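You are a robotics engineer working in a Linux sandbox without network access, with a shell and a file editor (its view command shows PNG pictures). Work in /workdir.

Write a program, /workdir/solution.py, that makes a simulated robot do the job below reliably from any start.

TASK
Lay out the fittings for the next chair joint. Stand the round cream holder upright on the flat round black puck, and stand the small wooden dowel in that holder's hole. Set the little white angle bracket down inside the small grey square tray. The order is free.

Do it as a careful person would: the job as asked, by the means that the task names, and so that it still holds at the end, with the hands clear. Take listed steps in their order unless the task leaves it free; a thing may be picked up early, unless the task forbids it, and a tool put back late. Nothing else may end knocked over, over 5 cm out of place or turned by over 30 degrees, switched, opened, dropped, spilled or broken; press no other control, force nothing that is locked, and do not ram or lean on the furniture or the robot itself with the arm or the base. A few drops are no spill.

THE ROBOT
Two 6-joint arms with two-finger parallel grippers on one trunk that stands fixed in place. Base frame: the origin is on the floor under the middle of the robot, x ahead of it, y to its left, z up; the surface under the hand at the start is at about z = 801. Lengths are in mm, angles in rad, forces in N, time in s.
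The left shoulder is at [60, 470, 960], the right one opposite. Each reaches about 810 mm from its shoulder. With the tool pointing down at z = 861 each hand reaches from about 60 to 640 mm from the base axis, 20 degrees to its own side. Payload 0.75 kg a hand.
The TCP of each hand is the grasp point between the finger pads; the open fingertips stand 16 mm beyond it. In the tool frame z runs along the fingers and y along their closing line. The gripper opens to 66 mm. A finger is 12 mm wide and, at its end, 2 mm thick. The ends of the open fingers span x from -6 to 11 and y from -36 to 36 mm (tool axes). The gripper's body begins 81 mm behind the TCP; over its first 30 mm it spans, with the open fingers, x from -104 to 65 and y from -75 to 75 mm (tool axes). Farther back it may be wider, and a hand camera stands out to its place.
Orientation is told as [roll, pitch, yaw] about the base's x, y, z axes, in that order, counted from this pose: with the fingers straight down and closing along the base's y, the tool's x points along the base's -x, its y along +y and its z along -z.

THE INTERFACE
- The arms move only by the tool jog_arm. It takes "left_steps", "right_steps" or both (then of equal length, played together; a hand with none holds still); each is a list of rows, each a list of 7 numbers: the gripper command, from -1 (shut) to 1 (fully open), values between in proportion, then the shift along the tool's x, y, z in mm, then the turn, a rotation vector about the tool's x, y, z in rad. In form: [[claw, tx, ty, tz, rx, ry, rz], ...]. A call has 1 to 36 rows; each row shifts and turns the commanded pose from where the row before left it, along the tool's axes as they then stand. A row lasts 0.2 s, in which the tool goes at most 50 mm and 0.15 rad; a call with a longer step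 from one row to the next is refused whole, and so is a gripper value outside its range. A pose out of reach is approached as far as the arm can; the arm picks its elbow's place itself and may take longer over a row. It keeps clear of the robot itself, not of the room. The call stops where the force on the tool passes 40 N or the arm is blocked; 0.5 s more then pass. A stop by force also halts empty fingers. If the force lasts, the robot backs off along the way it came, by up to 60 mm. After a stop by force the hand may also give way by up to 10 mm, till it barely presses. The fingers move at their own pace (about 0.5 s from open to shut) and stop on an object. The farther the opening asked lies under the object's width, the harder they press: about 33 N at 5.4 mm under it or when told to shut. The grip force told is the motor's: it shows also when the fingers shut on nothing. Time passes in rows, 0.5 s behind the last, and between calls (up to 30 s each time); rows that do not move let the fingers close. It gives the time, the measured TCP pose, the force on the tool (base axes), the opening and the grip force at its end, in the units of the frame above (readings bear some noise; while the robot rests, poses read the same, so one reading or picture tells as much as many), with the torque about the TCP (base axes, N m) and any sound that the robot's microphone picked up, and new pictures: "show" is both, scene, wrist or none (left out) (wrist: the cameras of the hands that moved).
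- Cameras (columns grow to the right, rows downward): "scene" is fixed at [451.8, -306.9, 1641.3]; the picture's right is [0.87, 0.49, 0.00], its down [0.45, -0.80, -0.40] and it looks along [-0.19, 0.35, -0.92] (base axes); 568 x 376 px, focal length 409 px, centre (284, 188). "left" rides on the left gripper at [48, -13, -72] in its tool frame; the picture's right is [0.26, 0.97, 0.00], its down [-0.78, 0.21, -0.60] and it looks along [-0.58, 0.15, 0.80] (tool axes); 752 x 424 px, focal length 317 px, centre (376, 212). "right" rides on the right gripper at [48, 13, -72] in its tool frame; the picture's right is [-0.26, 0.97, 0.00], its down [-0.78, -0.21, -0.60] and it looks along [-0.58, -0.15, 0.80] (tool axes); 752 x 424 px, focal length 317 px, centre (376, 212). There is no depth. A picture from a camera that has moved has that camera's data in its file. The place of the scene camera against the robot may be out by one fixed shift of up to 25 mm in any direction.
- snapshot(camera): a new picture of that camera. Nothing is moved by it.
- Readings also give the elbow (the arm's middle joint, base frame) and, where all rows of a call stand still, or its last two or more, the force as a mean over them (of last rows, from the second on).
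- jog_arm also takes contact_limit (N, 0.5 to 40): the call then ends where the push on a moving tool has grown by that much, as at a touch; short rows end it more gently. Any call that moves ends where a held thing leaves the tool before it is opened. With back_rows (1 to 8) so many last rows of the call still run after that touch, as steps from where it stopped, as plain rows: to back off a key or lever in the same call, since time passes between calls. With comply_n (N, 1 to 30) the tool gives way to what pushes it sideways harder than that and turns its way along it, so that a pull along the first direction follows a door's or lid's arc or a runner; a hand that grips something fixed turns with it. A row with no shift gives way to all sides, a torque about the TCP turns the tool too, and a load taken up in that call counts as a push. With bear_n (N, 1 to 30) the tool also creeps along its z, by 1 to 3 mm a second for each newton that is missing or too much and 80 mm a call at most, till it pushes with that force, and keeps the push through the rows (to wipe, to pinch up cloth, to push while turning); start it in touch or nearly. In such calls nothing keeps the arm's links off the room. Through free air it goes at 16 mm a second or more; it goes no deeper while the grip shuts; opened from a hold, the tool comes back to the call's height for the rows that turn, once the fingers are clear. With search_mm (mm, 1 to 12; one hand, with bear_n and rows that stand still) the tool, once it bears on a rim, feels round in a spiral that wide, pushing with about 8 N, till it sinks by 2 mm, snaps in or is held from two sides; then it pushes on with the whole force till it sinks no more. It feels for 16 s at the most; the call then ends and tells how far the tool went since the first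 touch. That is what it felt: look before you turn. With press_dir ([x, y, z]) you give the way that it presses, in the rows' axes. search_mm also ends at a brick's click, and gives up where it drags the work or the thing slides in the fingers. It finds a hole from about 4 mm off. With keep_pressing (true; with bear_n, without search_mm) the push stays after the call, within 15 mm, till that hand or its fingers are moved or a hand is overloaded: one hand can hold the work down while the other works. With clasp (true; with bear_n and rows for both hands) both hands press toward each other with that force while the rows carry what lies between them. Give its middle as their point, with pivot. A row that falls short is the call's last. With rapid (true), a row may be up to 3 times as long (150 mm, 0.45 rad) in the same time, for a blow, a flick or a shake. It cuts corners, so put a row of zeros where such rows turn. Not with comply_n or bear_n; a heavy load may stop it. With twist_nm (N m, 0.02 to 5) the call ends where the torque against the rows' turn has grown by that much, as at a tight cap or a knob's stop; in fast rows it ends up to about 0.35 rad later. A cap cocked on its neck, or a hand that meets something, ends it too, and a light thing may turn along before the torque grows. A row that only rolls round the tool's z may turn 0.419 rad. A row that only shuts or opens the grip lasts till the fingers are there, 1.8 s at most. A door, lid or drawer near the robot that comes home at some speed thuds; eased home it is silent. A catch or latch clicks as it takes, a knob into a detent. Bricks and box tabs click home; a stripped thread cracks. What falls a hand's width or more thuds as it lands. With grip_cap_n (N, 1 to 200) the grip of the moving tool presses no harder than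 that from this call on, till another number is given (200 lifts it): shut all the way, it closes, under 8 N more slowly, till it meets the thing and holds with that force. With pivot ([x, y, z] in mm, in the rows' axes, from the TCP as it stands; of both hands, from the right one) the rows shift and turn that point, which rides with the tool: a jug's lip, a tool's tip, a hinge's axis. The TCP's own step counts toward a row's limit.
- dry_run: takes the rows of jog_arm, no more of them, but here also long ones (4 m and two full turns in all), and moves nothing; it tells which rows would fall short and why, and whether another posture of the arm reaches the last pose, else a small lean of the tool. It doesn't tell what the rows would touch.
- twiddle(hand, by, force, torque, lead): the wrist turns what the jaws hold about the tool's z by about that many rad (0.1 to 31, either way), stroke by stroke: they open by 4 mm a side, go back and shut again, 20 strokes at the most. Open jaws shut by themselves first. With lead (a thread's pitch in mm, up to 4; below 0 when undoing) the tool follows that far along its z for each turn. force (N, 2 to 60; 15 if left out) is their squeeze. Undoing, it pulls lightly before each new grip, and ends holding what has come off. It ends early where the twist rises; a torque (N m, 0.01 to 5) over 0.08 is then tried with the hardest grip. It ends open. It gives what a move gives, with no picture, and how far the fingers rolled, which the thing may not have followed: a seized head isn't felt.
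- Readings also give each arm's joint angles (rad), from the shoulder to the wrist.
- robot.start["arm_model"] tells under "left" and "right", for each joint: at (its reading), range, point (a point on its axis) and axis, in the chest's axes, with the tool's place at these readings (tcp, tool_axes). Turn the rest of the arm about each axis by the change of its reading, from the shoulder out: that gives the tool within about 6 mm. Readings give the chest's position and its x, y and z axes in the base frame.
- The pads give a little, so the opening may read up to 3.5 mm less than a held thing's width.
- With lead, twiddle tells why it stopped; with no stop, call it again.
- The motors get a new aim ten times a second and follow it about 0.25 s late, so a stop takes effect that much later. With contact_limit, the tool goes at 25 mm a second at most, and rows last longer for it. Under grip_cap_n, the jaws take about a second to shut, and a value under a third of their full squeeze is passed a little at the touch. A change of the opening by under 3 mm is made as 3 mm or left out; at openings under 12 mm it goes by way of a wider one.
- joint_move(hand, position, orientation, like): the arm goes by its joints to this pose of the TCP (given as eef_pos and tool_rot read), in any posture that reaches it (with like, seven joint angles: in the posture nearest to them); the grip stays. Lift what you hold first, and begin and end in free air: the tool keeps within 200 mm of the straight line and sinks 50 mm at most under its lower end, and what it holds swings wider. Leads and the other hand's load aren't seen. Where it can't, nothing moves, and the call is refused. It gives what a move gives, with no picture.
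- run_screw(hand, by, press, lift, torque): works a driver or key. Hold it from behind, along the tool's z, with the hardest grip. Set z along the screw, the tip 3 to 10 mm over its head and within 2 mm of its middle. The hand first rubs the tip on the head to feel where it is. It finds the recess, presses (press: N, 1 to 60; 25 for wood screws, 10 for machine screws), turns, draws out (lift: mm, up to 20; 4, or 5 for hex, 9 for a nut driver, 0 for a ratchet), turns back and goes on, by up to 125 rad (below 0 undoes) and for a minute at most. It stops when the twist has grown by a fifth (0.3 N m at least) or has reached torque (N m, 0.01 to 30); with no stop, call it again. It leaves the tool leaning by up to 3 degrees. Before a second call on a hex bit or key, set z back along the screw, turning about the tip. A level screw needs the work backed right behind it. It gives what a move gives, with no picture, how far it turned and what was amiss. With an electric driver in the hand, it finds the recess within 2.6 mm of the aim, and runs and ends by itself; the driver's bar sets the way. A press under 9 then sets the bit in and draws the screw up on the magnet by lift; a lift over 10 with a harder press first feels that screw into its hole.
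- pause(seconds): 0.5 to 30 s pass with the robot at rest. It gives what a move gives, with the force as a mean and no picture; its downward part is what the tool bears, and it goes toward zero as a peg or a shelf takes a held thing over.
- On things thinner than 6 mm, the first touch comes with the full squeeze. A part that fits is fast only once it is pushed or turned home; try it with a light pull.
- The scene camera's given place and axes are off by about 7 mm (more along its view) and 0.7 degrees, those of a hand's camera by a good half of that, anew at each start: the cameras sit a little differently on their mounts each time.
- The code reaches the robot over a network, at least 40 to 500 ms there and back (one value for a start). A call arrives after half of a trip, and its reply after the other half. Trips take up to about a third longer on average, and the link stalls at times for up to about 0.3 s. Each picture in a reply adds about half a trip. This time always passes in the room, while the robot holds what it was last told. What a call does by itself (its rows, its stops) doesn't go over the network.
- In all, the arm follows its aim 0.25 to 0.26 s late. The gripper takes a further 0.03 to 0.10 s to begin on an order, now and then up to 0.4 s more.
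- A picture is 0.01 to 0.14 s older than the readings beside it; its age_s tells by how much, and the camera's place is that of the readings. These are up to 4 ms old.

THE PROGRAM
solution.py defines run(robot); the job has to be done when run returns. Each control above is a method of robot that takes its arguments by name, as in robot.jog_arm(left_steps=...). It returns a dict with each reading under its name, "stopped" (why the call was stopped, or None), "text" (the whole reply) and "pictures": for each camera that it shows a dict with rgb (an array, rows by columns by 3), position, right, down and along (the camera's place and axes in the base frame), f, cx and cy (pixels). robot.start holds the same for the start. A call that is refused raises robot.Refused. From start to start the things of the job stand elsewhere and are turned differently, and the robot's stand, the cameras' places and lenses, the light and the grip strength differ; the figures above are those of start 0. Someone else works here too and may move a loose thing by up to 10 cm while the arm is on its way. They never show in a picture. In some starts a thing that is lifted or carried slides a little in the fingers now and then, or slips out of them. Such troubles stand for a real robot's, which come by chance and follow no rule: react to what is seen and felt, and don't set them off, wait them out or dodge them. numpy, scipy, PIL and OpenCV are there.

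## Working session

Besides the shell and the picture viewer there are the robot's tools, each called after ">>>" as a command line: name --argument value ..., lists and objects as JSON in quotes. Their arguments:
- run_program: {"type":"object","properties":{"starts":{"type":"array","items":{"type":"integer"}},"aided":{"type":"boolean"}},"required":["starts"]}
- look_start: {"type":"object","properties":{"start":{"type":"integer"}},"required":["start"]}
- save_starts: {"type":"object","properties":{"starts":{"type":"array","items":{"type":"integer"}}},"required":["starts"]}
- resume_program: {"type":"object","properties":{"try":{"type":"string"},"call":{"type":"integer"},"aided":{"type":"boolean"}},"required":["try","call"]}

Start 0 reads:
clock: 0.0
left_eef_pos: [267.2, 113.2, 1071.4]
left_tool_rot: [0.011, 0.005, 0.0]
left_contact_force: [-0.7, -0.2, 0.4]
left_ft_torque: [-0.02, -0.04, 0.01]
left_grip_width: 65.9
left_finger_force: 0.0
left_joint angles: [1.044, 0.194, 0.0, 1.283, 0.0, 1.677, 1.044]
left_elbow: [118.0, 370.1, 1243.0]
right_eef_pos: [316.5, -159.9, 1099.6]
right_tool_rot: [-0.007, 0.005, 0.002]
right_contact_force: [-1.0, -1.4, -1.2]
right_ft_torque: [0.09, -0.05, -0.03]
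right_grip_width: 65.9
right_finger_force: 0.0
right_joint angles: [0.88, 0.169, 0.0, 1.222, 0.0, 1.761, 0.878]
right_elbow: [129.9, -385.8, 1246.1]
chest position: [-0.1, 0.0, 960.0]
chest axes: [[1.0, 0.0, 0.0], [0.0, 1.0, 0.0], [0.0, 0.0, 1.0]]
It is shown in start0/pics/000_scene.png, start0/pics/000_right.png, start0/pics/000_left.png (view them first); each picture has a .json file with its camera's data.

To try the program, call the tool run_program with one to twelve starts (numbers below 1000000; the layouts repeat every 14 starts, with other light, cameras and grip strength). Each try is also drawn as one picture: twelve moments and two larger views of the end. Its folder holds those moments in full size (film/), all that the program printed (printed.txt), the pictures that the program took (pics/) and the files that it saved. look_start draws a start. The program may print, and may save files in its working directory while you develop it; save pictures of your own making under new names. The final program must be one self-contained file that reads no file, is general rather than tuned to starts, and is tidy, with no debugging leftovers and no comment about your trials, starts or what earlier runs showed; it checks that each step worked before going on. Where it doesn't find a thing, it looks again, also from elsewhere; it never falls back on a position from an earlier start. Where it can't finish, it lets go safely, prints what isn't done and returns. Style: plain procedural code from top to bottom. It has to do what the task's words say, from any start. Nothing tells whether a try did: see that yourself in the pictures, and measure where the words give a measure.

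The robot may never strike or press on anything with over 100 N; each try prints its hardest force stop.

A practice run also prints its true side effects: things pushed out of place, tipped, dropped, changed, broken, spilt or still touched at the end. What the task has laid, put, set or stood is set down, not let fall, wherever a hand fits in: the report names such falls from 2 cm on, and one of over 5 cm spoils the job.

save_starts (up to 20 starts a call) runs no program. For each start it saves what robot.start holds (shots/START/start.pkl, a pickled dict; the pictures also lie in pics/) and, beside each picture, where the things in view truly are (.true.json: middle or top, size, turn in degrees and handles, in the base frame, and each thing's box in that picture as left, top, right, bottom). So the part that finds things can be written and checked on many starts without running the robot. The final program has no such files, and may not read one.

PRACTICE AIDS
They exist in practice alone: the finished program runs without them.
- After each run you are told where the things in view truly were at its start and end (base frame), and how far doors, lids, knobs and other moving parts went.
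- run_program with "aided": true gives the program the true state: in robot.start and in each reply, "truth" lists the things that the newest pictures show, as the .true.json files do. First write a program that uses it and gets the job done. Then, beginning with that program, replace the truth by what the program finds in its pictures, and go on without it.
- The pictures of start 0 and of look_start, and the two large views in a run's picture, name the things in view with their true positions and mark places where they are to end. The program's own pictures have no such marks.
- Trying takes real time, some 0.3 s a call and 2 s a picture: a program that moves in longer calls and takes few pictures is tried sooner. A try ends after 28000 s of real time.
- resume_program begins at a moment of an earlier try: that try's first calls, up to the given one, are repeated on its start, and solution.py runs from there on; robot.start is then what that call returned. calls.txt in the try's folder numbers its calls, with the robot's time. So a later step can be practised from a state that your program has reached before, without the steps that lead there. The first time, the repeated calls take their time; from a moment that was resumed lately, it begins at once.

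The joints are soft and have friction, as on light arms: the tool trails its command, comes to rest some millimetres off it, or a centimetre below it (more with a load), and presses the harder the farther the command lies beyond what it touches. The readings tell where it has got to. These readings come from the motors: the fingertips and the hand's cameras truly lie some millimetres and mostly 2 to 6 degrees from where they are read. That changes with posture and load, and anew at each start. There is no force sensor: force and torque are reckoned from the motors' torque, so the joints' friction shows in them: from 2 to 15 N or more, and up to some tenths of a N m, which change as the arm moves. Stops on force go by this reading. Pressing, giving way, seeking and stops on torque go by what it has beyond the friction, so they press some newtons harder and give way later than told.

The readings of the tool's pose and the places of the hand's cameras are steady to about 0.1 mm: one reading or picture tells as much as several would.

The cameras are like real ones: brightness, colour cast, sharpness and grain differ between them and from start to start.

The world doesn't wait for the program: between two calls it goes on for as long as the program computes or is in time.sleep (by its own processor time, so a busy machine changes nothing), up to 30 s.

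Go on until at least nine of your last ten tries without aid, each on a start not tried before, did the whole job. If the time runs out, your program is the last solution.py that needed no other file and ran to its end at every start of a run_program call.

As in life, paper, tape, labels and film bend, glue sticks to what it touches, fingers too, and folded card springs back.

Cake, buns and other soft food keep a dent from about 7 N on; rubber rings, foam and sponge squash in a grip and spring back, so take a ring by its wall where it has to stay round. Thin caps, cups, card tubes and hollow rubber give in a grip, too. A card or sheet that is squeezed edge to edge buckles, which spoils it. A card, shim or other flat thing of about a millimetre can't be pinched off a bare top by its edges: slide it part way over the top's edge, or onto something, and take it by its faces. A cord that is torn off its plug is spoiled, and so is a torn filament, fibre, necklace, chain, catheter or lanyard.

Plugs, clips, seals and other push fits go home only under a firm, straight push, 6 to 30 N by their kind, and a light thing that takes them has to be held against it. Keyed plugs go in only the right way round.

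```bash
cd /workdir; ls -laR . | head -50; cat start0/pics/*.json; nproc; free -g; python3 -V
```

```text
.:
total 16
drwxr-xr-x  4 agent agent 4096 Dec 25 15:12 .
drwxr-xr-x 22 root  root  4096 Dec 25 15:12 ..
drwxr-xr-x  2 agent agent 4096 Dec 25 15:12 pics
drwxr-xr-x  3 agent agent 4096 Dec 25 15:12 start0

./pics:
total 8
drwxr-xr-x 2 agent agent 4096 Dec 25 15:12 .
drwxr-xr-x 4 agent agent 4096 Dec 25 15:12 ..

./start0:
total 12
drwxr-xr-x 3 agent agent 4096 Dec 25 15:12 .
drwxr-xr-x 4 agent agent 4096 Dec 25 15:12 ..
drwxr-xr-x 2 agent agent 4096 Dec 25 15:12 pics

./start0/pics:
total 964
drwxr-xr-x 2 agent agent   4096 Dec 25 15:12 .
drwxr-xr-x 3 agent agent   4096 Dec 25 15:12 ..
-rw-r--r-- 1 agent agent    194 Jan  1  1970 000_left.json
-rw-r--r-- 1 agent agent 324000 Jan  1  1970 000_left.png
-rw-r--r-- 1 agent agent    197 Jan  1  1970 000_right.json
-rw-r--r-- 1 agent agent 370097 Jan  1  1970 000_right.png
-rw-r--r-- 1 agent agent    193 Jan  1  1970 000_scene.json
-rw-r--r-- 1 agent agent 263805 Jan  1  1970 000_scene.png
{"position": [219.4, 100.4, 1144.2], "right": [-0.2544, 0.9671, 0.0114], "down": [0.7791, 0.198, 0.5949], "along": [0.573, 0.1602, -0.8038], "f": 316.8, "cx": 376.0, "cy": 212.0, "age_s": 0.031}{"position": [267.9, -147.1, 1172.6], "right": [0.256, 0.9667, -0.0079], "down": [0.7784, -0.2013, 0.5945], "along": [0.5731, -0.1584, -0.804], "f": 316.8, "cx": 376.0, "cy": 212.0, "age_s": 0.018}{"position": [451.8, -306.9, 1641.3], "right": [0.8717, 0.49, 0.0], "down": [0.4498, -0.8001, -0.3969], "along": [-0.1945, 0.346, -0.9178], "f": 409.0, "cx": 284.0, "cy": 188.0, "age_s": 0.025}2
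               total        used        free      shared  buff/cache   available
Mem:               3           0           3           0           0           3
Swap:              0           0           0
Python 3.13.15
```

View /workdir/start0/pics/000_scene.png

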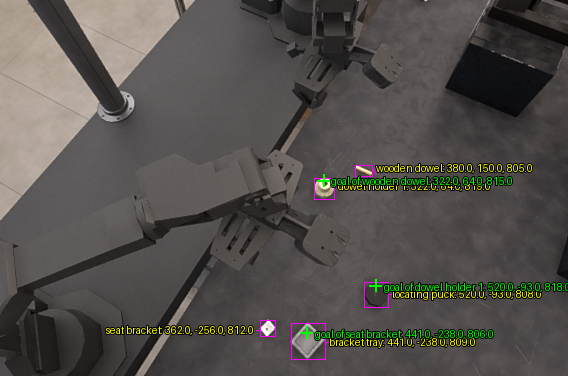

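View /workdir/start0/pics/000_right.png

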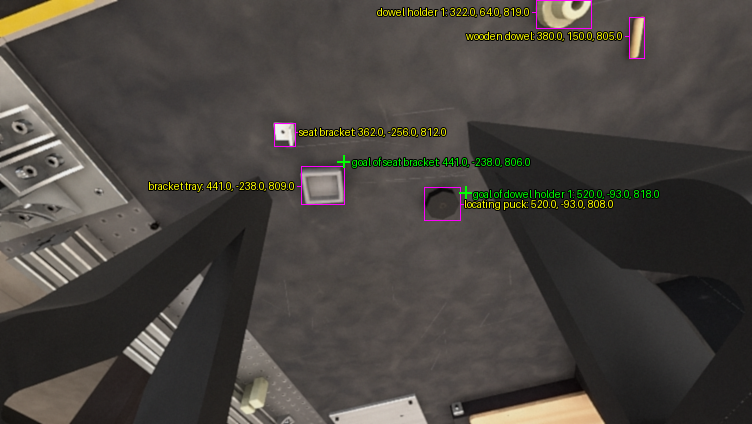

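View /workdir/start0/pics/000_left.png

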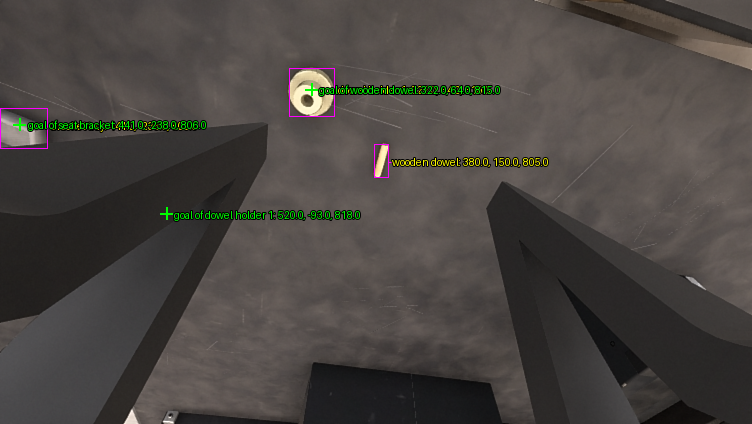

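>>> save_starts --starts '[0,1,2,3,4,5,6,7,8,9,10,11,12,13,14,15,16,17,18,19]'

```text
shots/0: start.pkl, pics/000_scene.true.json, pics/000_right.true.json, pics/000_left.true.json
shots/1: start.pkl, pics/000_scene.true.json, pics/000_right.true.json, pics/000_left.true.json
shots/2: start.pkl, pics/000_scene.true.json, pics/000_right.true.json, pics/000_left.true.json
shots/3: start.pkl, pics/000_scene.true.json, pics/000_right.true.json, pics/000_left.true.json
shots/4: start.pkl, pics/000_scene.true.json, pics/000_right.true.json, pics/000_left.true.json
shots/5: start.pkl, pics/000_scene.true.json, pics/000_right.true.json, pics/000_left.true.json
shots/6: start.pkl, pics/000_scene.true.json, pics/000_right.true.json, pics/000_left.true.json
shots/7: start.pkl, pics/000_scene.true.json, pics/000_right.true.json, pics/000_left.true.json
shots/8: start.pkl, pics/000_scene.true.json, pics/000_right.true.json, pics/000_left.true.json
shots/9: start.pkl, pics/000_scene.true.json, pics/000_right.true.json, pics/000_left.true.json
shots/10: start.pkl, pics/000_scene.true.json, pics/000_right.true.json, pics/000_left.true.json
shots/11: start.pkl, pics/000_scene.true.json, pics/000_right.true.json, pics/000_left.true.json
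shots/12: start.pkl, pics/000_scene.true.json, pics/000_right.true.json, pics/000_left.true.json
shots/13: start.pkl, pics/000_scene.true.json, pics/000_right.true.json, pics/000_left.true.json
shots/14: start.pkl, pics/000_scene.true.json, pics/000_right.true.json, pics/000_left.true.json
shots/15: start.pkl, pics/000_scene.true.json, pics/000_right.true.json, pics/000_left.true.json
shots/16: start.pkl, pics/000_scene.true.json, pics/000_right.true.json, pics/000_left.true.json
shots/17: start.pkl, pics/000_scene.true.json, pics/000_right.true.json, pics/000_left.true.json
shots/18: start.pkl, pics/000_scene.true.json, pics/000_right.true.json, pics/000_left.true.json
shots/19: start.pkl, pics/000_scene.true.json, pics/000_right.true.json, pics/000_left.true.json
```

```bash
cd /workdir; ls shots/0 shots/0/pics; cat shots/0/pics/000_scene.true.json; echo; python3 -c "
import pickle,pprint
s=pickle.load(open('shots/0/start.pkl','rb'))
for k,v in s.items():
    if k=='pictures':
        for c,p in v.items(): print(c,{a:(b if a!='rgb' else b.shape) for a,b in p.items()})
    else: print(k); pprint.pprint(v,width=200)
"; pip list 2>/dev/null
```

```text
shots/0:
pics
start.pkl

shots/0/pics:
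000_left.json
000_left.png
000_left.true.json
000_right.json
000_right.png
000_right.true.json
000_scene.json
000_scene.png
000_scene.true.json
{"time_s": 0.0, "things": [{"name": "dowel holder 1", "centre": [322.0, 64.0, 819.0], "size": [43.0, 42.0, 35.0], "yaw": -50.0, "tilt": 0, "foot_top_z": [801.0, 836.0], "box": [314, 178, 334, 199]}, {"name": "locating puck", "centre": [520.0, -93.0, 808.0], "size": [47.0, 47.0, 14.0], "yaw": -9.0, "tilt": 0, "foot_top_z": [801.0, 815.0], "box": [364, 282, 388, 307]}, {"name": "wooden dowel", "centre": [380.0, 150.0, 805.0], "size": [8.0, 8.0, 40.0], "yaw": -90.0, "tilt": 90, "foot_top_z": [801.0, 809.0], "box": [355, 165, 372, 176]}, {"name": "hole of dowel holder 1", "top": [322.0, 64.0, 815.0], "size": [10.0, 10.0], "yaw": -50.0}, {"name": "seat bracket", "centre": [362.0, -256.0, 812.0], "size": [22.0, 20.0, 22.0], "yaw": -108.0, "tilt": 0, "foot_top_z": [801.0, 823.0], "box": [260, 320, 275, 336]}, {"name": "bracket nest", "top": [441.0, -238.0, 806.0], "size": [34.0, 38.0], "yaw": -15.0}, {"name": "bracket tray", "centre": [441.0, -238.0, 809.0], "size": [46.0, 50.0, 16.0], "yaw": -15.0, "tilt": 0, "foot_top_z": [801.0, 817.0], "box": [291, 323, 325, 359]}]}
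stopped
None
text
('clock: 0.0\n'
 'left_eef_pos: [267.2, 113.2, 1071.4]\n'
 'left_tool_rot: [0.011, 0.005, 0.0]\n'
 'left_contact_force: [-0.7, -0.2, 0.4]\n'
 'left_ft_torque: [-0.02, -0.04, 0.01]\n'
 'left_grip_width: 65.9\n'
 'left_finger_force: 0.0\n'
 'left_joint angles: [1.044, 0.194, 0.0, 1.283, 0.0, 1.677, 1.044]\n'
 'left_elbow: [118.0, 370.1, 1243.0]\n'
 'right_eef_pos: [316.5, -159.9, 1099.6]\n'
 'right_tool_rot: [-0.007, 0.005, 0.002]\n'
 'right_contact_force: [-1.0, -1.4, -1.2]\n'
 'right_ft_torque: [0.09, -0.05, -0.03]\n'
 'right_grip_width: 65.9\n'
 'right_finger_force: 0.0\n'
 'right_joint angles: [0.88, 0.169, 0.0, 1.222, 0.0, 1.761, 0.878]\n'
 'right_elbow: [129.9, -385.8, 1246.1]\n'
 'chest position: [-0.1, 0.0, 960.0]\n'
 'chest axes: [[1.0, 0.0, 0.0], [0.0, 1.0, 0.0], [0.0, 0.0, 1.0]]')
clock
0.0
left_eef_pos
[267.2, 113.2, 1071.4]
left_tool_rot
[0.011, 0.005, 0.0]
left_contact_force
[-0.7, -0.2, 0.4]
left_ft_torque
[-0.02, -0.04, 0.01]
left_grip_width
65.9
left_finger_force
0.0
left_joint angles
[1.044, 0.194, 0.0, 1.283, 0.0, 1.677, 1.044]
left_elbow
[118.0, 370.1, 1243.0]
right_eef_pos
[316.5, -159.9, 1099.6]
right_tool_rot
[-0.007, 0.005, 0.002]
right_contact_force
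[-1.0, -1.4, -1.2]
right_ft_torque
[0.09, -0.05, -0.03]
right_grip_width
65.9
right_finger_force
0.0
right_joint angles
[0.88, 0.169, 0.0, 1.222, 0.0, 1.761, 0.878]
right_elbow
[129.9, -385.8, 1246.1]
chest position
[-0.1, 0.0, 960.0]
chest axes
[[1.0, 0.0, 0.0], [0.0, 1.0, 0.0], [0.0, 0.0, 1.0]]
scene {'position': array([ 451.8, -306.9, 1641.3]), 'right': array([0.8717, 0.49  , 0.    ]), 'down': array([ 0.4498, -0.8001, -0.3969]), 'along': array([-0.1945,  0.346 , -0.9178]), 'f': 409.0, 'cx': 284.0, 'cy': 188.0, 'age_s': 0.025, 'rgb': (376, 568, 3)}
right {'position': array([ 267.9, -147.1, 1172.6]), 'right': array([ 0.256 ,  0.9667, -0.0079]), 'down': array([ 0.7784, -0.2013,  0.5945]), 'along': array([ 0.5731, -0.1584, -0.804 ]), 'f': 316.8, 'cx': 376.0, 'cy': 212.0, 'age_s': 0.018, 'rgb': (424, 752, 3)}
left {'position': array([ 219.4,  100.4, 1144.2]), 'right': array([-0.2544,  0.9671,  0.0114]), 'down': array([0.7791, 0.198 , 0.5949]), 'along': array([ 0.573 ,  0.1602, -0.8038]), 'f': 316.8, 'cx': 376.0, 'cy': 212.0, 'age_s': 0.031, 'rgb': (424, 752, 3)}
arm_model
{'left': {'at': [1.04458, 0.19373, 0.00017, 1.28264, 0.0, 1.67744, 1.04353],
          'axis': [[0.0, 0.0, -1.0], [0.8647, 0.5023, 0.0], [0.0, 0.0, 0.0], [0.8647, 0.5023, 0.0], [-0.5001, 0.8608, -0.0943], [0.8647, 0.5023, 0.0], [0.0061, -0.0104, 0.9999]],
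          'point': [[60.0, 470.0, -48.0], [60.0, 470.0, 0.0], [60.0, 470.0, 0.0], [118.4, 369.5, 282.9], [218.4, 197.4, 301.8], [268.4, 111.3, 311.2], [267.7, 112.4, 206.5]],
          'range': [[-3.05433, 3.05433], [-1.81514, 1.22173], [0.0, 0.0], [0.03491, 3.10669], [-3.05433, 3.05433], [-1.8326, 2.19911], [-3.05433, 3.05433]],
          'slides': [False, False, False, False, False, False, False],
          'tcp': [267.2, 113.4, 111.5],
          'tool_axes': [[-1.0, 0.0001, 0.0053], [0.0002, 0.9999, 0.0104], [-0.0053, 0.0104, -0.9999]]},
 'right': {'at': [0.88, 0.16877, 0.0, 1.22121, -0.00035, 1.76034, 0.87808],
           'axis': [[0.0, 0.0, 1.0], [-0.7708, 0.6371, 0.0], [0.0, 0.0, 0.0], [-0.7708, 0.6371, 0.0], [0.6267, 0.7582, 0.1798], [-0.7707, 0.6372, -0.0003], [-0.0054, -0.007, -1.0]],
           'point': [[60.0, -470.0, -48.1], [60.0, -470.0, 0.0], [60.0, -470.0, 0.0], [129.5, -385.9, 285.7], [254.9, -234.3, 321.7], [317.5, -158.4, 339.7], [317.0, -159.2, 234.9]],
           'range': [[-3.05433, 3.05433], [-1.81514, 1.22173], [0.0, 0.0], [0.03491, 3.10669], [-3.05433, 3.05433], [-1.8326, 2.19911], [-3.05433, 3.05433]],
           'slides': [False, False, False, False, False, False, False],
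           'tcp': [316.5, -159.8, 139.9],
           'tool_axes': [[-1.0, -0.0012, 0.0046], [-0.0012, 1.0, -0.007], [-0.0046, -0.007, -1.0]]}}
```

```bash
cd /workdir; python3 -c "
import json,pickle
for i in range(20):
    T={}
    for c in ['scene','left','right']:
        for t in json.load(open(f'shots/{i}/pics/000_{c}.true.json'))['things']:
            T.setdefault(t['name'],dict(t,seen=''))['seen']+=c[0]
    s=pickle.load(open(f'shots/{i}/start.pkl','rb'))
    print(i, s['left_eef_pos'],s['right_eef_pos'],s['chest position'],s['pictures']['scene']['position'],s['pictures']['scene']['f'],s['pictures']['left']['f'])
    for n,t in sorted(T.items()): print('   ',n,t.get('centre',t.get('top')),t['size'],t.get('yaw'),t.get('tilt'),t.get('foot_top_z'),t['seen'])
"
python3 -c "
from PIL import Image
W=Image.new('RGB',(568*4,376*4))
for i in range(16):
    W.paste(Image.open(f'/workdir/shots/{i}/pics/000_scene.png'),(568*(i%4),376*(i//4)))
W.save('/workdir/m_scene.png')
"; python3 -c "import cv2,scipy,numpy;print(cv2.__version__,scipy.__version__,numpy.__version__)"
```

```text
0 [267.2, 113.2, 1071.4] [316.5, -159.9, 1099.6] [-0.1, 0.0, 960.0] [ 451.8 -306.9 1641.3] 409.0 316.8
    bracket nest [441.0, -238.0, 806.0] [34.0, 38.0] -15.0 None None slr
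    bracket tray [441.0, -238.0, 809.0] [46.0, 50.0, 16.0] -15.0 0 [801.0, 817.0] slr
    dowel holder 1 [322.0, 64.0, 819.0] [43.0, 42.0, 35.0] -50.0 0 [801.0, 836.0] slr
    hole of dowel holder 1 [322.0, 64.0, 815.0] [10.0, 10.0] -50.0 None None slr
    locating puck [520.0, -93.0, 808.0] [47.0, 47.0, 14.0] -9.0 0 [801.0, 815.0] slr
    seat bracket [362.0, -256.0, 812.0] [22.0, 20.0, 22.0] -108.0 0 [801.0, 823.0] slr
    wooden dowel [380.0, 150.0, 805.0] [8.0, 8.0, 40.0] -90.0 90 [801.0, 809.0] slr
1 [267.1, 113.8, 1068.3] [275.0, -93.0, 1055.6] [-0.1, 0.1, 960.0] [ 602.6 -106.  1649.7] 431.1 316.8
    bracket nest [396.0, -74.0, 806.0] [34.0, 38.0] 20.0 None None slr
    bracket tray [396.0, -74.0, 809.0] [46.0, 50.0, 16.0] 20.0 0 [801.0, 817.0] slr
    dowel holder 1 [400.0, 77.0, 819.0] [43.0, 42.0, 35.0] -159.0 0 [801.0, 836.0] slr
    hole of dowel holder 1 [400.0, 77.0, 815.0] [10.0, 10.0] -159.0 None None slr
    locating puck [584.0, 7.0, 808.0] [47.0, 47.0, 14.0] 131.0 0 [801.0, 815.0] slr
    seat bracket [235.0, -171.0, 812.0] [22.0, 20.0, 22.0] -83.0 0 [801.0, 823.0] slr
    wooden dowel [380.0, 150.0, 805.0] [8.0, 8.0, 40.0] -90.0 90 [801.0, 809.0] slr
2 [351.8, 44.0, 1031.1] [321.1, -268.4, 1068.4] [-0.1, -0.1, 960.1] [ 577.7  -78.  1656.9] 493.5 316.8
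    bracket nest [481.0, -134.0, 806.0] [34.0, 38.0] -115.0 None None slr
    bracket tray [481.0, -134.0, 809.0] [46.0, 50.0, 16.0] -115.0 0 [801.0, 817.0] slr
    dowel holder 1 [399.0, -82.0, 819.0] [43.0, 42.0, 35.0] 19.0 0 [801.0, 836.0] slr
    hole of dowel holder 1 [399.0, -82.0, 815.0] [10.0, 10.0] 19.0 None None slr
    locating puck [528.0, -36.0, 808.0] [47.0, 47.0, 14.0] -91.0 0 [801.0, 815.0] slr
    seat bracket [381.0, -310.0, 812.0] [22.0, 20.0, 22.0] -87.0 0 [801.0, 823.0] slr
    wooden dowel [430.0, 100.0, 805.0] [8.0, 8.0, 40.0] -90.0 90 [801.0, 809.0] slr
3 [331.7, 123.0, 1001.1] [332.5, -121.2, 1000.9] [-0.1, -0.1, 960.2] [ 684.8 -303.  1995. ] 516.5 316.8
    bracket nest [407.0, -49.0, 806.0] [34.0, 38.0] -68.0 None None slr
    bracket tray [407.0, -49.0, 809.0] [46.0, 50.0, 16.0] -68.0 0 [801.0, 817.0] slr
    dowel holder 1 [309.0, 88.0, 819.0] [43.0, 42.0, 35.0] 79.0 0 [801.0, 836.0] slr
    hole of dowel holder 1 [309.0, 88.0, 815.0] [10.0, 10.0] 79.0 None None slr
    locating puck [623.0, -37.0, 808.0] [47.0, 47.0, 14.0] -105.0 0 [801.0, 815.0] slr
    seat bracket [224.0, -194.0, 812.0] [22.0, 20.0, 22.0] -95.0 0 [801.0, 823.0] slr
    wooden dowel [380.0, 150.0, 805.0] [8.0, 8.0, 40.0] -90.0 90 [801.0, 809.0] slr
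4 [325.2, 141.3, 1035.4] [332.8, -121.2, 1001.1] [-0.0, 0.1, 960.1] [ 338.7 -127.  1672.8] 516.5 316.8
    bracket nest [439.0, -18.0, 806.0] [34.0, 38.0] -62.0 None None slr
    bracket tray [439.0, -18.0, 809.0] [46.0, 50.0, 16.0] -62.0 0 [801.0, 817.0] slr
    dowel holder 1 [390.0, 73.0, 819.0] [43.0, 42.0, 35.0] 82.0 0 [801.0, 836.0] slr
    hole of dowel holder 1 [390.0, 73.0, 815.0] [10.0, 10.0] 82.0 None None slr
    locating puck [586.0, 1.0, 808.0] [47.0, 47.0, 14.0] -32.0 0 [801.0, 815.0] slr
    seat bracket [504.0, -198.0, 812.0] [22.0, 20.0, 22.0] -146.0 0 [801.0, 823.0] slr
    wooden dowel [430.0, 150.0, 805.0] [8.0, 8.0, 40.0] -90.0 90 [801.0, 809.0] slr
5 [263.5, 122.1, 1073.8] [263.0, -122.7, 1092.4] [0.2, 0.0, 960.0] [ 507.6  195.  1665.8] 498.1 316.8
    bracket nest [400.0, -55.0, 806.0] [34.0, 38.0] -23.0 None None slr
    bracket tray [400.0, -55.0, 809.0] [46.0, 50.0, 16.0] -23.0 0 [801.0, 817.0] slr
    dowel holder 1 [364.0, 55.0, 819.0] [43.0, 42.0, 35.0] 27.0 0 [801.0, 836.0] slr
    hole of dowel holder 1 [364.0, 55.0, 815.0] [10.0, 10.0] 27.0 None None slr
    locating puck [613.0, 81.0, 808.0] [47.0, 47.0, 14.0] -166.0 0 [801.0, 815.0] slr
    seat bracket [339.0, -168.0, 812.0] [22.0, 20.0, 22.0] -24.0 0 [801.0, 823.0] slr
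    wooden dowel [380.0, 150.0, 805.0] [8.0, 8.0, 40.0] -90.0 90 [801.0, 809.0] slr
6 [345.3, 80.0, 1027.0] [320.3, -151.4, 1053.0] [0.0, -0.0, 959.9] [ 479.3   88.9 1668.1] 516.5 316.8
    bracket nest [444.0, -199.0, 806.0] [34.0, 38.0] 156.0 None None slr
    bracket tray [444.0, -199.0, 809.0] [46.0, 50.0, 16.0] 156.0 0 [801.0, 817.0] slr
    dowel holder 1 [415.0, -61.0, 819.0] [43.0, 42.0, 35.0] 33.0 0 [801.0, 836.0] slr
    hole of dowel holder 1 [415.0, -61.0, 815.0] [10.0, 10.0] 33.0 None None slr
    locating puck [514.0, -29.0, 808.0] [47.0, 47.0, 14.0] 18.0 0 [801.0, 815.0] slr
    seat bracket [340.0, -90.0, 812.0] [22.0, 20.0, 22.0] -76.0 0 [801.0, 823.0] slr
    wooden dowel [380.0, 150.0, 805.0] [8.0, 8.0, 40.0] -90.0 90 [801.0, 809.0] slr
7 [307.7, 176.3, 1101.2] [345.4, -78.4, 1024.5] [-0.1, 0.1, 960.1] [ 453.8 -220.8 1612.3] 490.0 316.8
    bracket nest [417.0, -141.0, 806.0] [34.0, 38.0] 126.0 None None slr
    bracket tray [417.0, -141.0, 809.0] [46.0, 50.0, 16.0] 126.0 0 [801.0, 817.0] slr
    dowel holder 1 [445.0, 120.0, 819.0] [43.0, 42.0, 35.0] 10.0 0 [801.0, 836.0] slr
    hole of dowel holder 1 [445.0, 120.0, 815.0] [10.0, 10.0] 10.0 None None slr
    locating puck [519.0, 22.0, 808.0] [47.0, 47.0, 14.0] 103.0 0 [801.0, 815.0] slr
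    seat bracket [357.0, -186.0, 812.0] [22.0, 20.0, 22.0] -108.0 0 [801.0, 823.0] slr
    wooden dowel [380.0, 150.0, 805.0] [8.0, 8.0, 40.0] -90.0 90 [801.0, 809.0] slr
8 [274.5, 95.0, 1074.0] [307.0, -175.9, 1075.8] [-0.2, -0.1, 960.0] [ 451.1 -111.9 1718.8] 429.0 316.8
    bracket nest [439.0, -231.0, 806.0] [34.0, 38.0] 140.0 None None slr
    bracket tray [439.0, -231.0, 809.0] [46.0, 50.0, 16.0] 140.0 0 [801.0, 817.0] slr
    dowel holder 1 [421.0, 15.0, 819.0] [43.0, 42.0, 35.0] -4.0 0 [801.0, 836.0] slr
    hole of dowel holder 1 [421.0, 15.0, 815.0] [10.0, 10.0] -4.0 None None slr
    locating puck [588.0, -57.0, 808.0] [47.0, 47.0, 14.0] 24.0 0 [801.0, 815.0] slr
    seat bracket [347.0, -75.0, 812.0] [22.0, 20.0, 22.0] -44.0 0 [801.0, 823.0] slr
    wooden dowel [380.0, 150.0, 805.0] [8.0, 8.0, 40.0] -90.0 90 [801.0, 809.0] slr
9 [330.5, 127.8, 1022.5] [268.2, -110.8, 1071.6] [0.1, -0.0, 960.0] [ 408.5 -191.  1675.6] 516.5 316.8
    bracket nest [492.0, -124.0, 806.0] [34.0, 38.0] 94.0 None None slr
    bracket tray [492.0, -124.0, 809.0] [46.0, 50.0, 16.0] 94.0 0 [801.0, 817.0] slr
    dowel holder 1 [354.0, 109.0, 819.0] [43.0, 42.0, 35.0] 70.0 0 [801.0, 836.0] slr
    hole of dowel holder 1 [354.0, 109.0, 815.0] [10.0, 10.0] 70.0 None None slr
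    locating puck [555.0, 0.0, 808.0] [47.0, 47.0, 14.0] 73.0 0 [801.0, 815.0] slr
    seat bracket [361.0, -187.0, 812.0] [22.0, 20.0, 22.0] -39.0 0 [801.0, 823.0] slr
    wooden dowel [430.0, 100.0, 805.0] [8.0, 8.0, 40.0] -90.0 90 [801.0, 809.0] slr
10 [330.5, 128.3, 1050.7] [369.5, -196.3, 1035.7] [-0.0, -0.0, 959.9] [  82.3 -121.8 1692. ] 396.5 316.8
    bracket nest [389.0, -259.0, 806.0] [34.0, 38.0] 84.0 None None slr
    bracket tray [389.0, -259.0, 809.0] [46.0, 50.0, 16.0] 84.0 0 [801.0, 817.0] slr
    dowel holder 1 [301.0, 13.0, 819.0] [43.0, 42.0, 35.0] 85.0 0 [801.0, 836.0] slr
    hole of dowel holder 1 [301.0, 13.0, 815.0] [10.0, 10.0] 85.0 None None slr
    locating puck [632.0, 30.0, 808.0] [47.0, 47.0, 14.0] -34.0 0 [801.0, 815.0] slr
    seat bracket [306.0, -198.0, 812.0] [22.0, 20.0, 22.0] 72.0 0 [801.0, 823.0] slr
    wooden dowel [380.0, 100.0, 805.0] [8.0, 8.0, 40.0] -90.0 90 [801.0, 809.0] slr
11 [340.7, 96.5, 1032.7] [344.1, -238.1, 1080.2] [0.0, -0.1, 960.0] [ 397.     2.9 1698.6] 407.0 316.8
    bracket nest [414.0, -89.0, 806.0] [34.0, 38.0] -86.0 None None slr
    bracket tray [414.0, -89.0, 809.0] [46.0, 50.0, 16.0] -86.0 0 [801.0, 817.0] slr
    dowel holder 1 [279.0, 2.0, 819.0] [43.0, 42.0, 35.0] 77.0 0 [801.0, 836.0] slr
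    hole of dowel holder 1 [279.0, 2.0, 815.0] [10.0, 10.0] 77.0 None None slr
    locating puck [531.0, -70.0, 808.0] [47.0, 47.0, 14.0] -124.0 0 [801.0, 815.0] slr
    seat bracket [324.0, -216.0, 812.0] [22.0, 20.0, 22.0] -2.0 0 [801.0, 823.0] slr
    wooden dowel [380.0, 100.0, 805.0] [8.0, 8.0, 40.0] -90.0 90 [801.0, 809.0] slr
12 [309.3, 173.5, 1093.7] [342.9, -87.1, 1043.6] [0.1, -0.1, 959.8] [ 710.5 -116.5 2012.1] 516.5 316.8
    bracket nest [399.0, -48.0, 806.0] [34.0, 38.0] -5.0 None None slr
    bracket tray [399.0, -48.0, 809.0] [46.0, 50.0, 16.0] -5.0 0 [801.0, 817.0] slr
    dowel holder 1 [330.0, 94.0, 819.0] [43.0, 42.0, 35.0] -9.0 0 [801.0, 836.0] slr
    hole of dowel holder 1 [330.0, 94.0, 815.0] [10.0, 10.0] -9.0 None None slr
    locating puck [621.0, -35.0, 808.0] [47.0, 47.0, 14.0] -7.0 0 [801.0, 815.0] slr
    seat bracket [357.0, -174.0, 812.0] [22.0, 20.0, 22.0] -90.0 0 [801.0, 823.0] slr
    wooden dowel [430.0, 200.0, 805.0] [8.0, 8.0, 40.0] -90.0 90 [801.0, 809.0] slr
13 [308.1, 174.8, 1061.3] [333.9, -117.8, 1041.5] [0.0, -0.1, 960.0] [ 412.1  -56.6 1660.1] 516.5 316.8
    bracket nest [360.0, -23.0, 806.0] [34.0, 38.0] 154.0 None None slr
    bracket tray [360.0, -23.0, 809.0] [46.0, 50.0, 16.0] 154.0 0 [801.0, 817.0] slr
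    dowel holder 1 [494.0, -26.0, 819.0] [43.0, 42.0, 35.0] -106.0 0 [801.0, 836.0] slr
    hole of dowel holder 1 [494.0, -26.0, 815.0] [10.0, 10.0] -106.0 None None slr
    locating puck [538.0, 83.0, 808.0] [47.0, 47.0, 14.0] -82.0 0 [801.0, 815.0] slr
    seat bracket [414.0, -86.0, 812.0] [22.0, 20.0, 22.0] 43.0 0 [801.0, 823.0] slr
    wooden dowel [430.0, 200.0, 805.0] [8.0, 8.0, 40.0] -90.0 90 [801.0, 809.0] slr
14 [330.7, 126.8, 1001.2] [330.9, -125.7, 1045.6] [0.0, -0.0, 960.0] [ 473.9  -88.7 1683.7] 410.7 316.8
    bracket nest [441.0, -238.0, 806.0] [34.0, 38.0] -15.0 None None slr
    bracket tray [441.0, -238.0, 809.0] [46.0, 50.0, 16.0] -15.0 0 [801.0, 817.0] slr
    dowel holder 1 [322.0, 64.0, 819.0] [43.0, 42.0, 35.0] -50.0 0 [801.0, 836.0] slr
    hole of dowel holder 1 [322.0, 64.0, 815.0] [10.0, 10.0] -50.0 None None slr
    locating puck [520.0, -93.0, 808.0] [47.0, 47.0, 14.0] -9.0 0 [801.0, 815.0] slr
    seat bracket [362.0, -256.0, 812.0] [22.0, 20.0, 22.0] -108.0 0 [801.0, 823.0] slr
    wooden dowel [380.0, 150.0, 805.0] [8.0, 8.0, 40.0] -90.0 90 [801.0, 809.0] slr
15 [317.4, 158.1, 1079.4] [316.9, -158.4, 1030.7] [0.2, -0.0, 960.1] [ 126.5   -9.  1647.9] 445.6 316.8
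    bracket nest [396.0, -74.0, 806.0] [34.0, 38.0] 20.0 None None slr
    bracket tray [396.0, -74.0, 809.0] [46.0, 50.0, 16.0] 20.0 0 [801.0, 817.0] slr
    dowel holder 1 [400.0, 77.0, 819.0] [43.0, 42.0, 35.0] -159.0 0 [801.0, 836.0] slr
    hole of dowel holder 1 [400.0, 77.0, 815.0] [10.0, 10.0] -159.0 None None slr
    locating puck [584.0, 7.0, 808.0] [47.0, 47.0, 14.0] 131.0 0 [801.0, 815.0] slr
    seat bracket [235.0, -171.0, 812.0] [22.0, 20.0, 22.0] -83.0 0 [801.0, 823.0] slr
    wooden dowel [380.0, 150.0, 805.0] [8.0, 8.0, 40.0] -90.0 90 [801.0, 809.0] slr
16 [350.6, 52.3, 999.9] [348.9, -230.9, 1084.5] [0.1, -0.1, 960.2] [ 386.6   38.2 1681.7] 516.5 316.8
    bracket nest [481.0, -134.0, 806.0] [34.0, 38.0] -115.0 None None slr
    bracket tray [481.0, -134.0, 809.0] [46.0, 50.0, 16.0] -115.0 0 [801.0, 817.0] slr
    dowel holder 1 [399.0, -82.0, 819.0] [43.0, 42.0, 35.0] 19.0 0 [801.0, 836.0] slr
    hole of dowel holder 1 [399.0, -82.0, 815.0] [10.0, 10.0] 19.0 None None slr
    locating puck [528.0, -36.0, 808.0] [47.0, 47.0, 14.0] -91.0 0 [801.0, 815.0] slr
    seat bracket [381.0, -310.0, 812.0] [22.0, 20.0, 22.0] -87.0 0 [801.0, 823.0] slr
    wooden dowel [430.0, 100.0, 805.0] [8.0, 8.0, 40.0] -90.0 90 [801.0, 809.0] slr
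17 [323.0, 145.0, 1001.9] [317.9, -155.7, 1031.8] [0.2, -0.1, 960.1] [ 639.    47.9 1673.1] 380.5 316.8
    bracket nest [407.0, -49.0, 806.0] [34.0, 38.0] -68.0 None None slr
    bracket tray [407.0, -49.0, 809.0] [46.0, 50.0, 16.0] -68.0 0 [801.0, 817.0] slr
    dowel holder 1 [309.0, 88.0, 819.0] [43.0, 42.0, 35.0] 79.0 0 [801.0, 836.0] slr
    hole of dowel holder 1 [309.0, 88.0, 815.0] [10.0, 10.0] 79.0 None None slr
    locating puck [623.0, -37.0, 808.0] [47.0, 47.0, 14.0] -105.0 0 [801.0, 815.0] slr
    seat bracket [224.0, -194.0, 812.0] [22.0, 20.0, 22.0] -95.0 0 [801.0, 823.0] slr
    wooden dowel [380.0, 150.0, 805.0] [8.0, 8.0, 40.0] -90.0 90 [801.0, 809.0] slr
18 [321.1, 151.4, 1067.8] [265.0, -118.8, 1082.1] [0.1, 0.1, 959.9] [ 462.5   19.  1674. ] 440.1 316.8
    bracket nest [439.0, -18.0, 806.0] [34.0, 38.0] -62.0 None None slr
    bracket tray [439.0, -18.0, 809.0] [46.0, 50.0, 16.0] -62.0 0 [801.0, 817.0] slr
    dowel holder 1 [390.0, 73.0, 819.0] [43.0, 42.0, 35.0] 82.0 0 [801.0, 836.0] slr
    hole of dowel holder 1 [390.0, 73.0, 815.0] [10.0, 10.0] 82.0 None None slr
    locating puck [586.0, 1.0, 808.0] [47.0, 47.0, 14.0] -32.0 0 [801.0, 815.0] slr
    seat bracket [504.0, -198.0, 812.0] [22.0, 20.0, 22.0] -146.0 0 [801.0, 823.0] slr
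    wooden dowel [430.0, 150.0, 805.0] [8.0, 8.0, 40.0] -90.0 90 [801.0, 809.0] slr
19 [325.7, 140.2, 1001.5] [327.8, -134.9, 1044.5] [0.1, 0.0, 960.0] [ 448.5  -24.2 1704.9] 465.2 316.8
    bracket nest [400.0, -55.0, 806.0] [34.0, 38.0] -23.0 None None slr
    bracket tray [400.0, -55.0, 809.0] [46.0, 50.0, 16.0] -23.0 0 [801.0, 817.0] slr
    dowel holder 1 [364.0, 55.0, 819.0] [43.0, 42.0, 35.0] 27.0 0 [801.0, 836.0] slr
    hole of dowel holder 1 [364.0, 55.0, 815.0] [10.0, 10.0] 27.0 None None slr
    locating puck [613.0, 81.0, 808.0] [47.0, 47.0, 14.0] -166.0 0 [801.0, 815.0] slr
    seat bracket [339.0, -168.0, 812.0] [22.0, 20.0, 22.0] -24.0 0 [801.0, 823.0] slr
    wooden dowel [380.0, 150.0, 805.0] [8.0, 8.0, 40.0] -90.0 90 [801.0, 809.0] slr
4.12.0 1.16.1 2.3.5
```

View /workdir/m_scene.png

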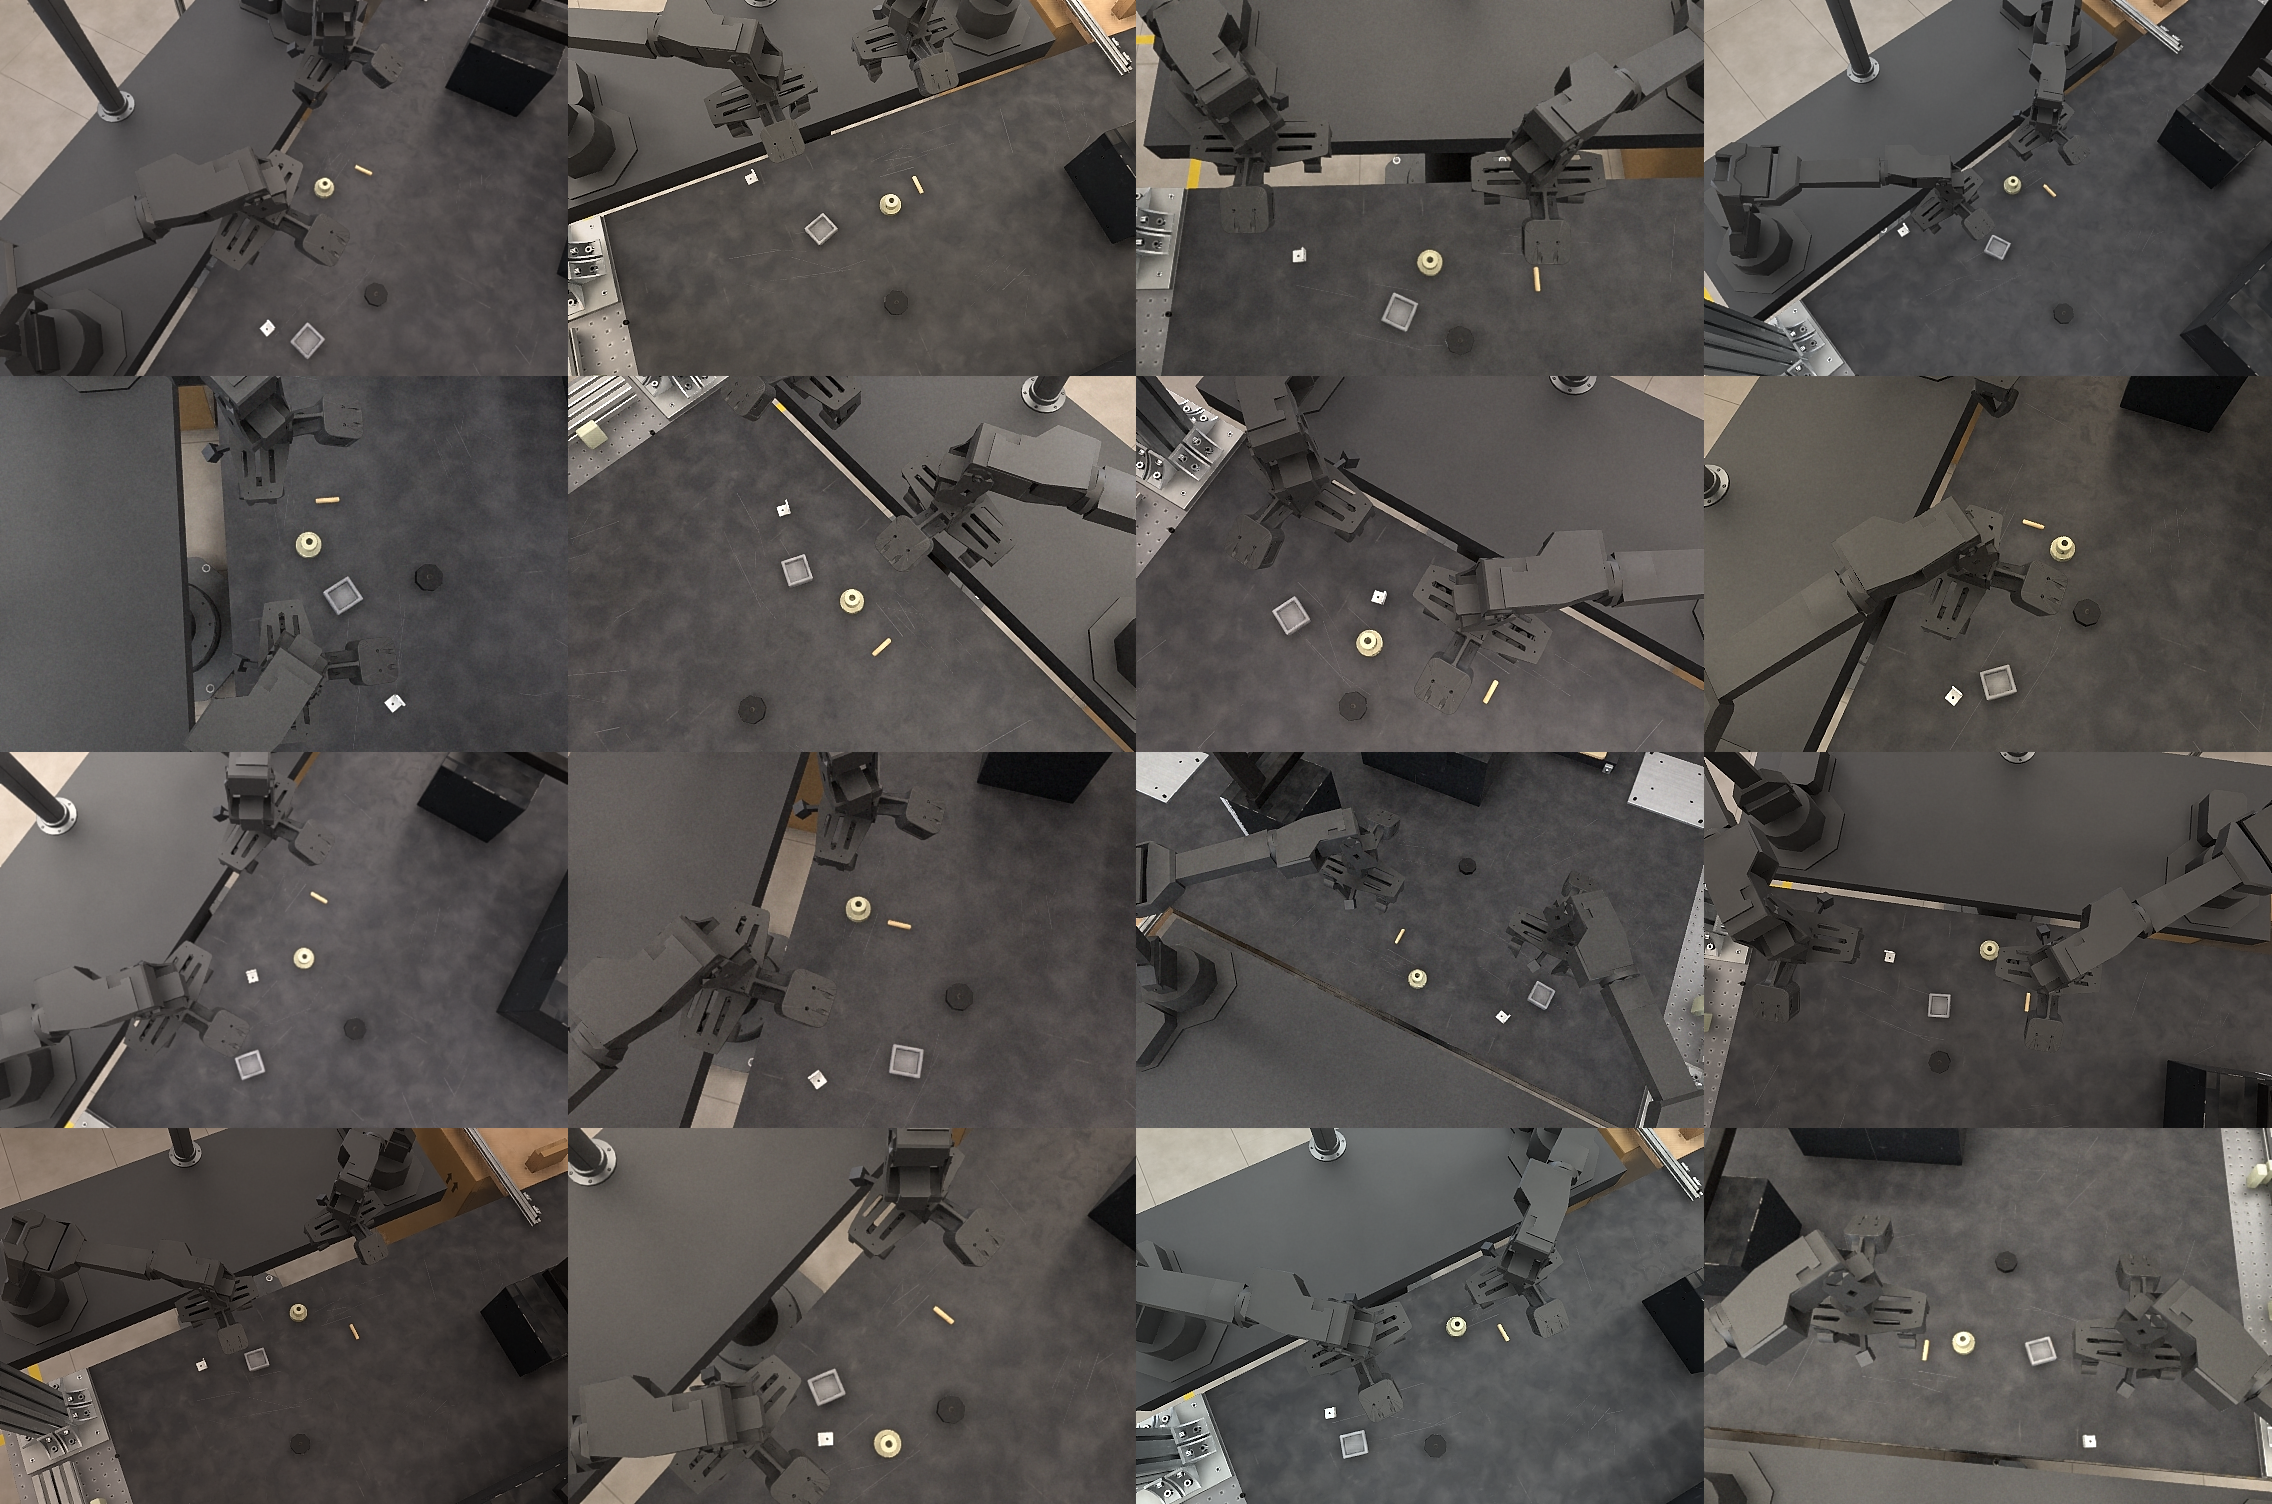

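```bash
cd /workdir; python3 -c "
from PIL import Image
W=Image.new('RGB',(752*3,424*4))
k=0
for i in [1,2,3,4,14,16]:
  for c in ['left','right']:
    W.paste(Image.open(f'/workdir/shots/{i}/pics/000_{c}.png'),(752*(k%3),424*(k//3)));k+=1
W.save('/workdir/m_wrist.png')
"
```

```text
(no output)
```

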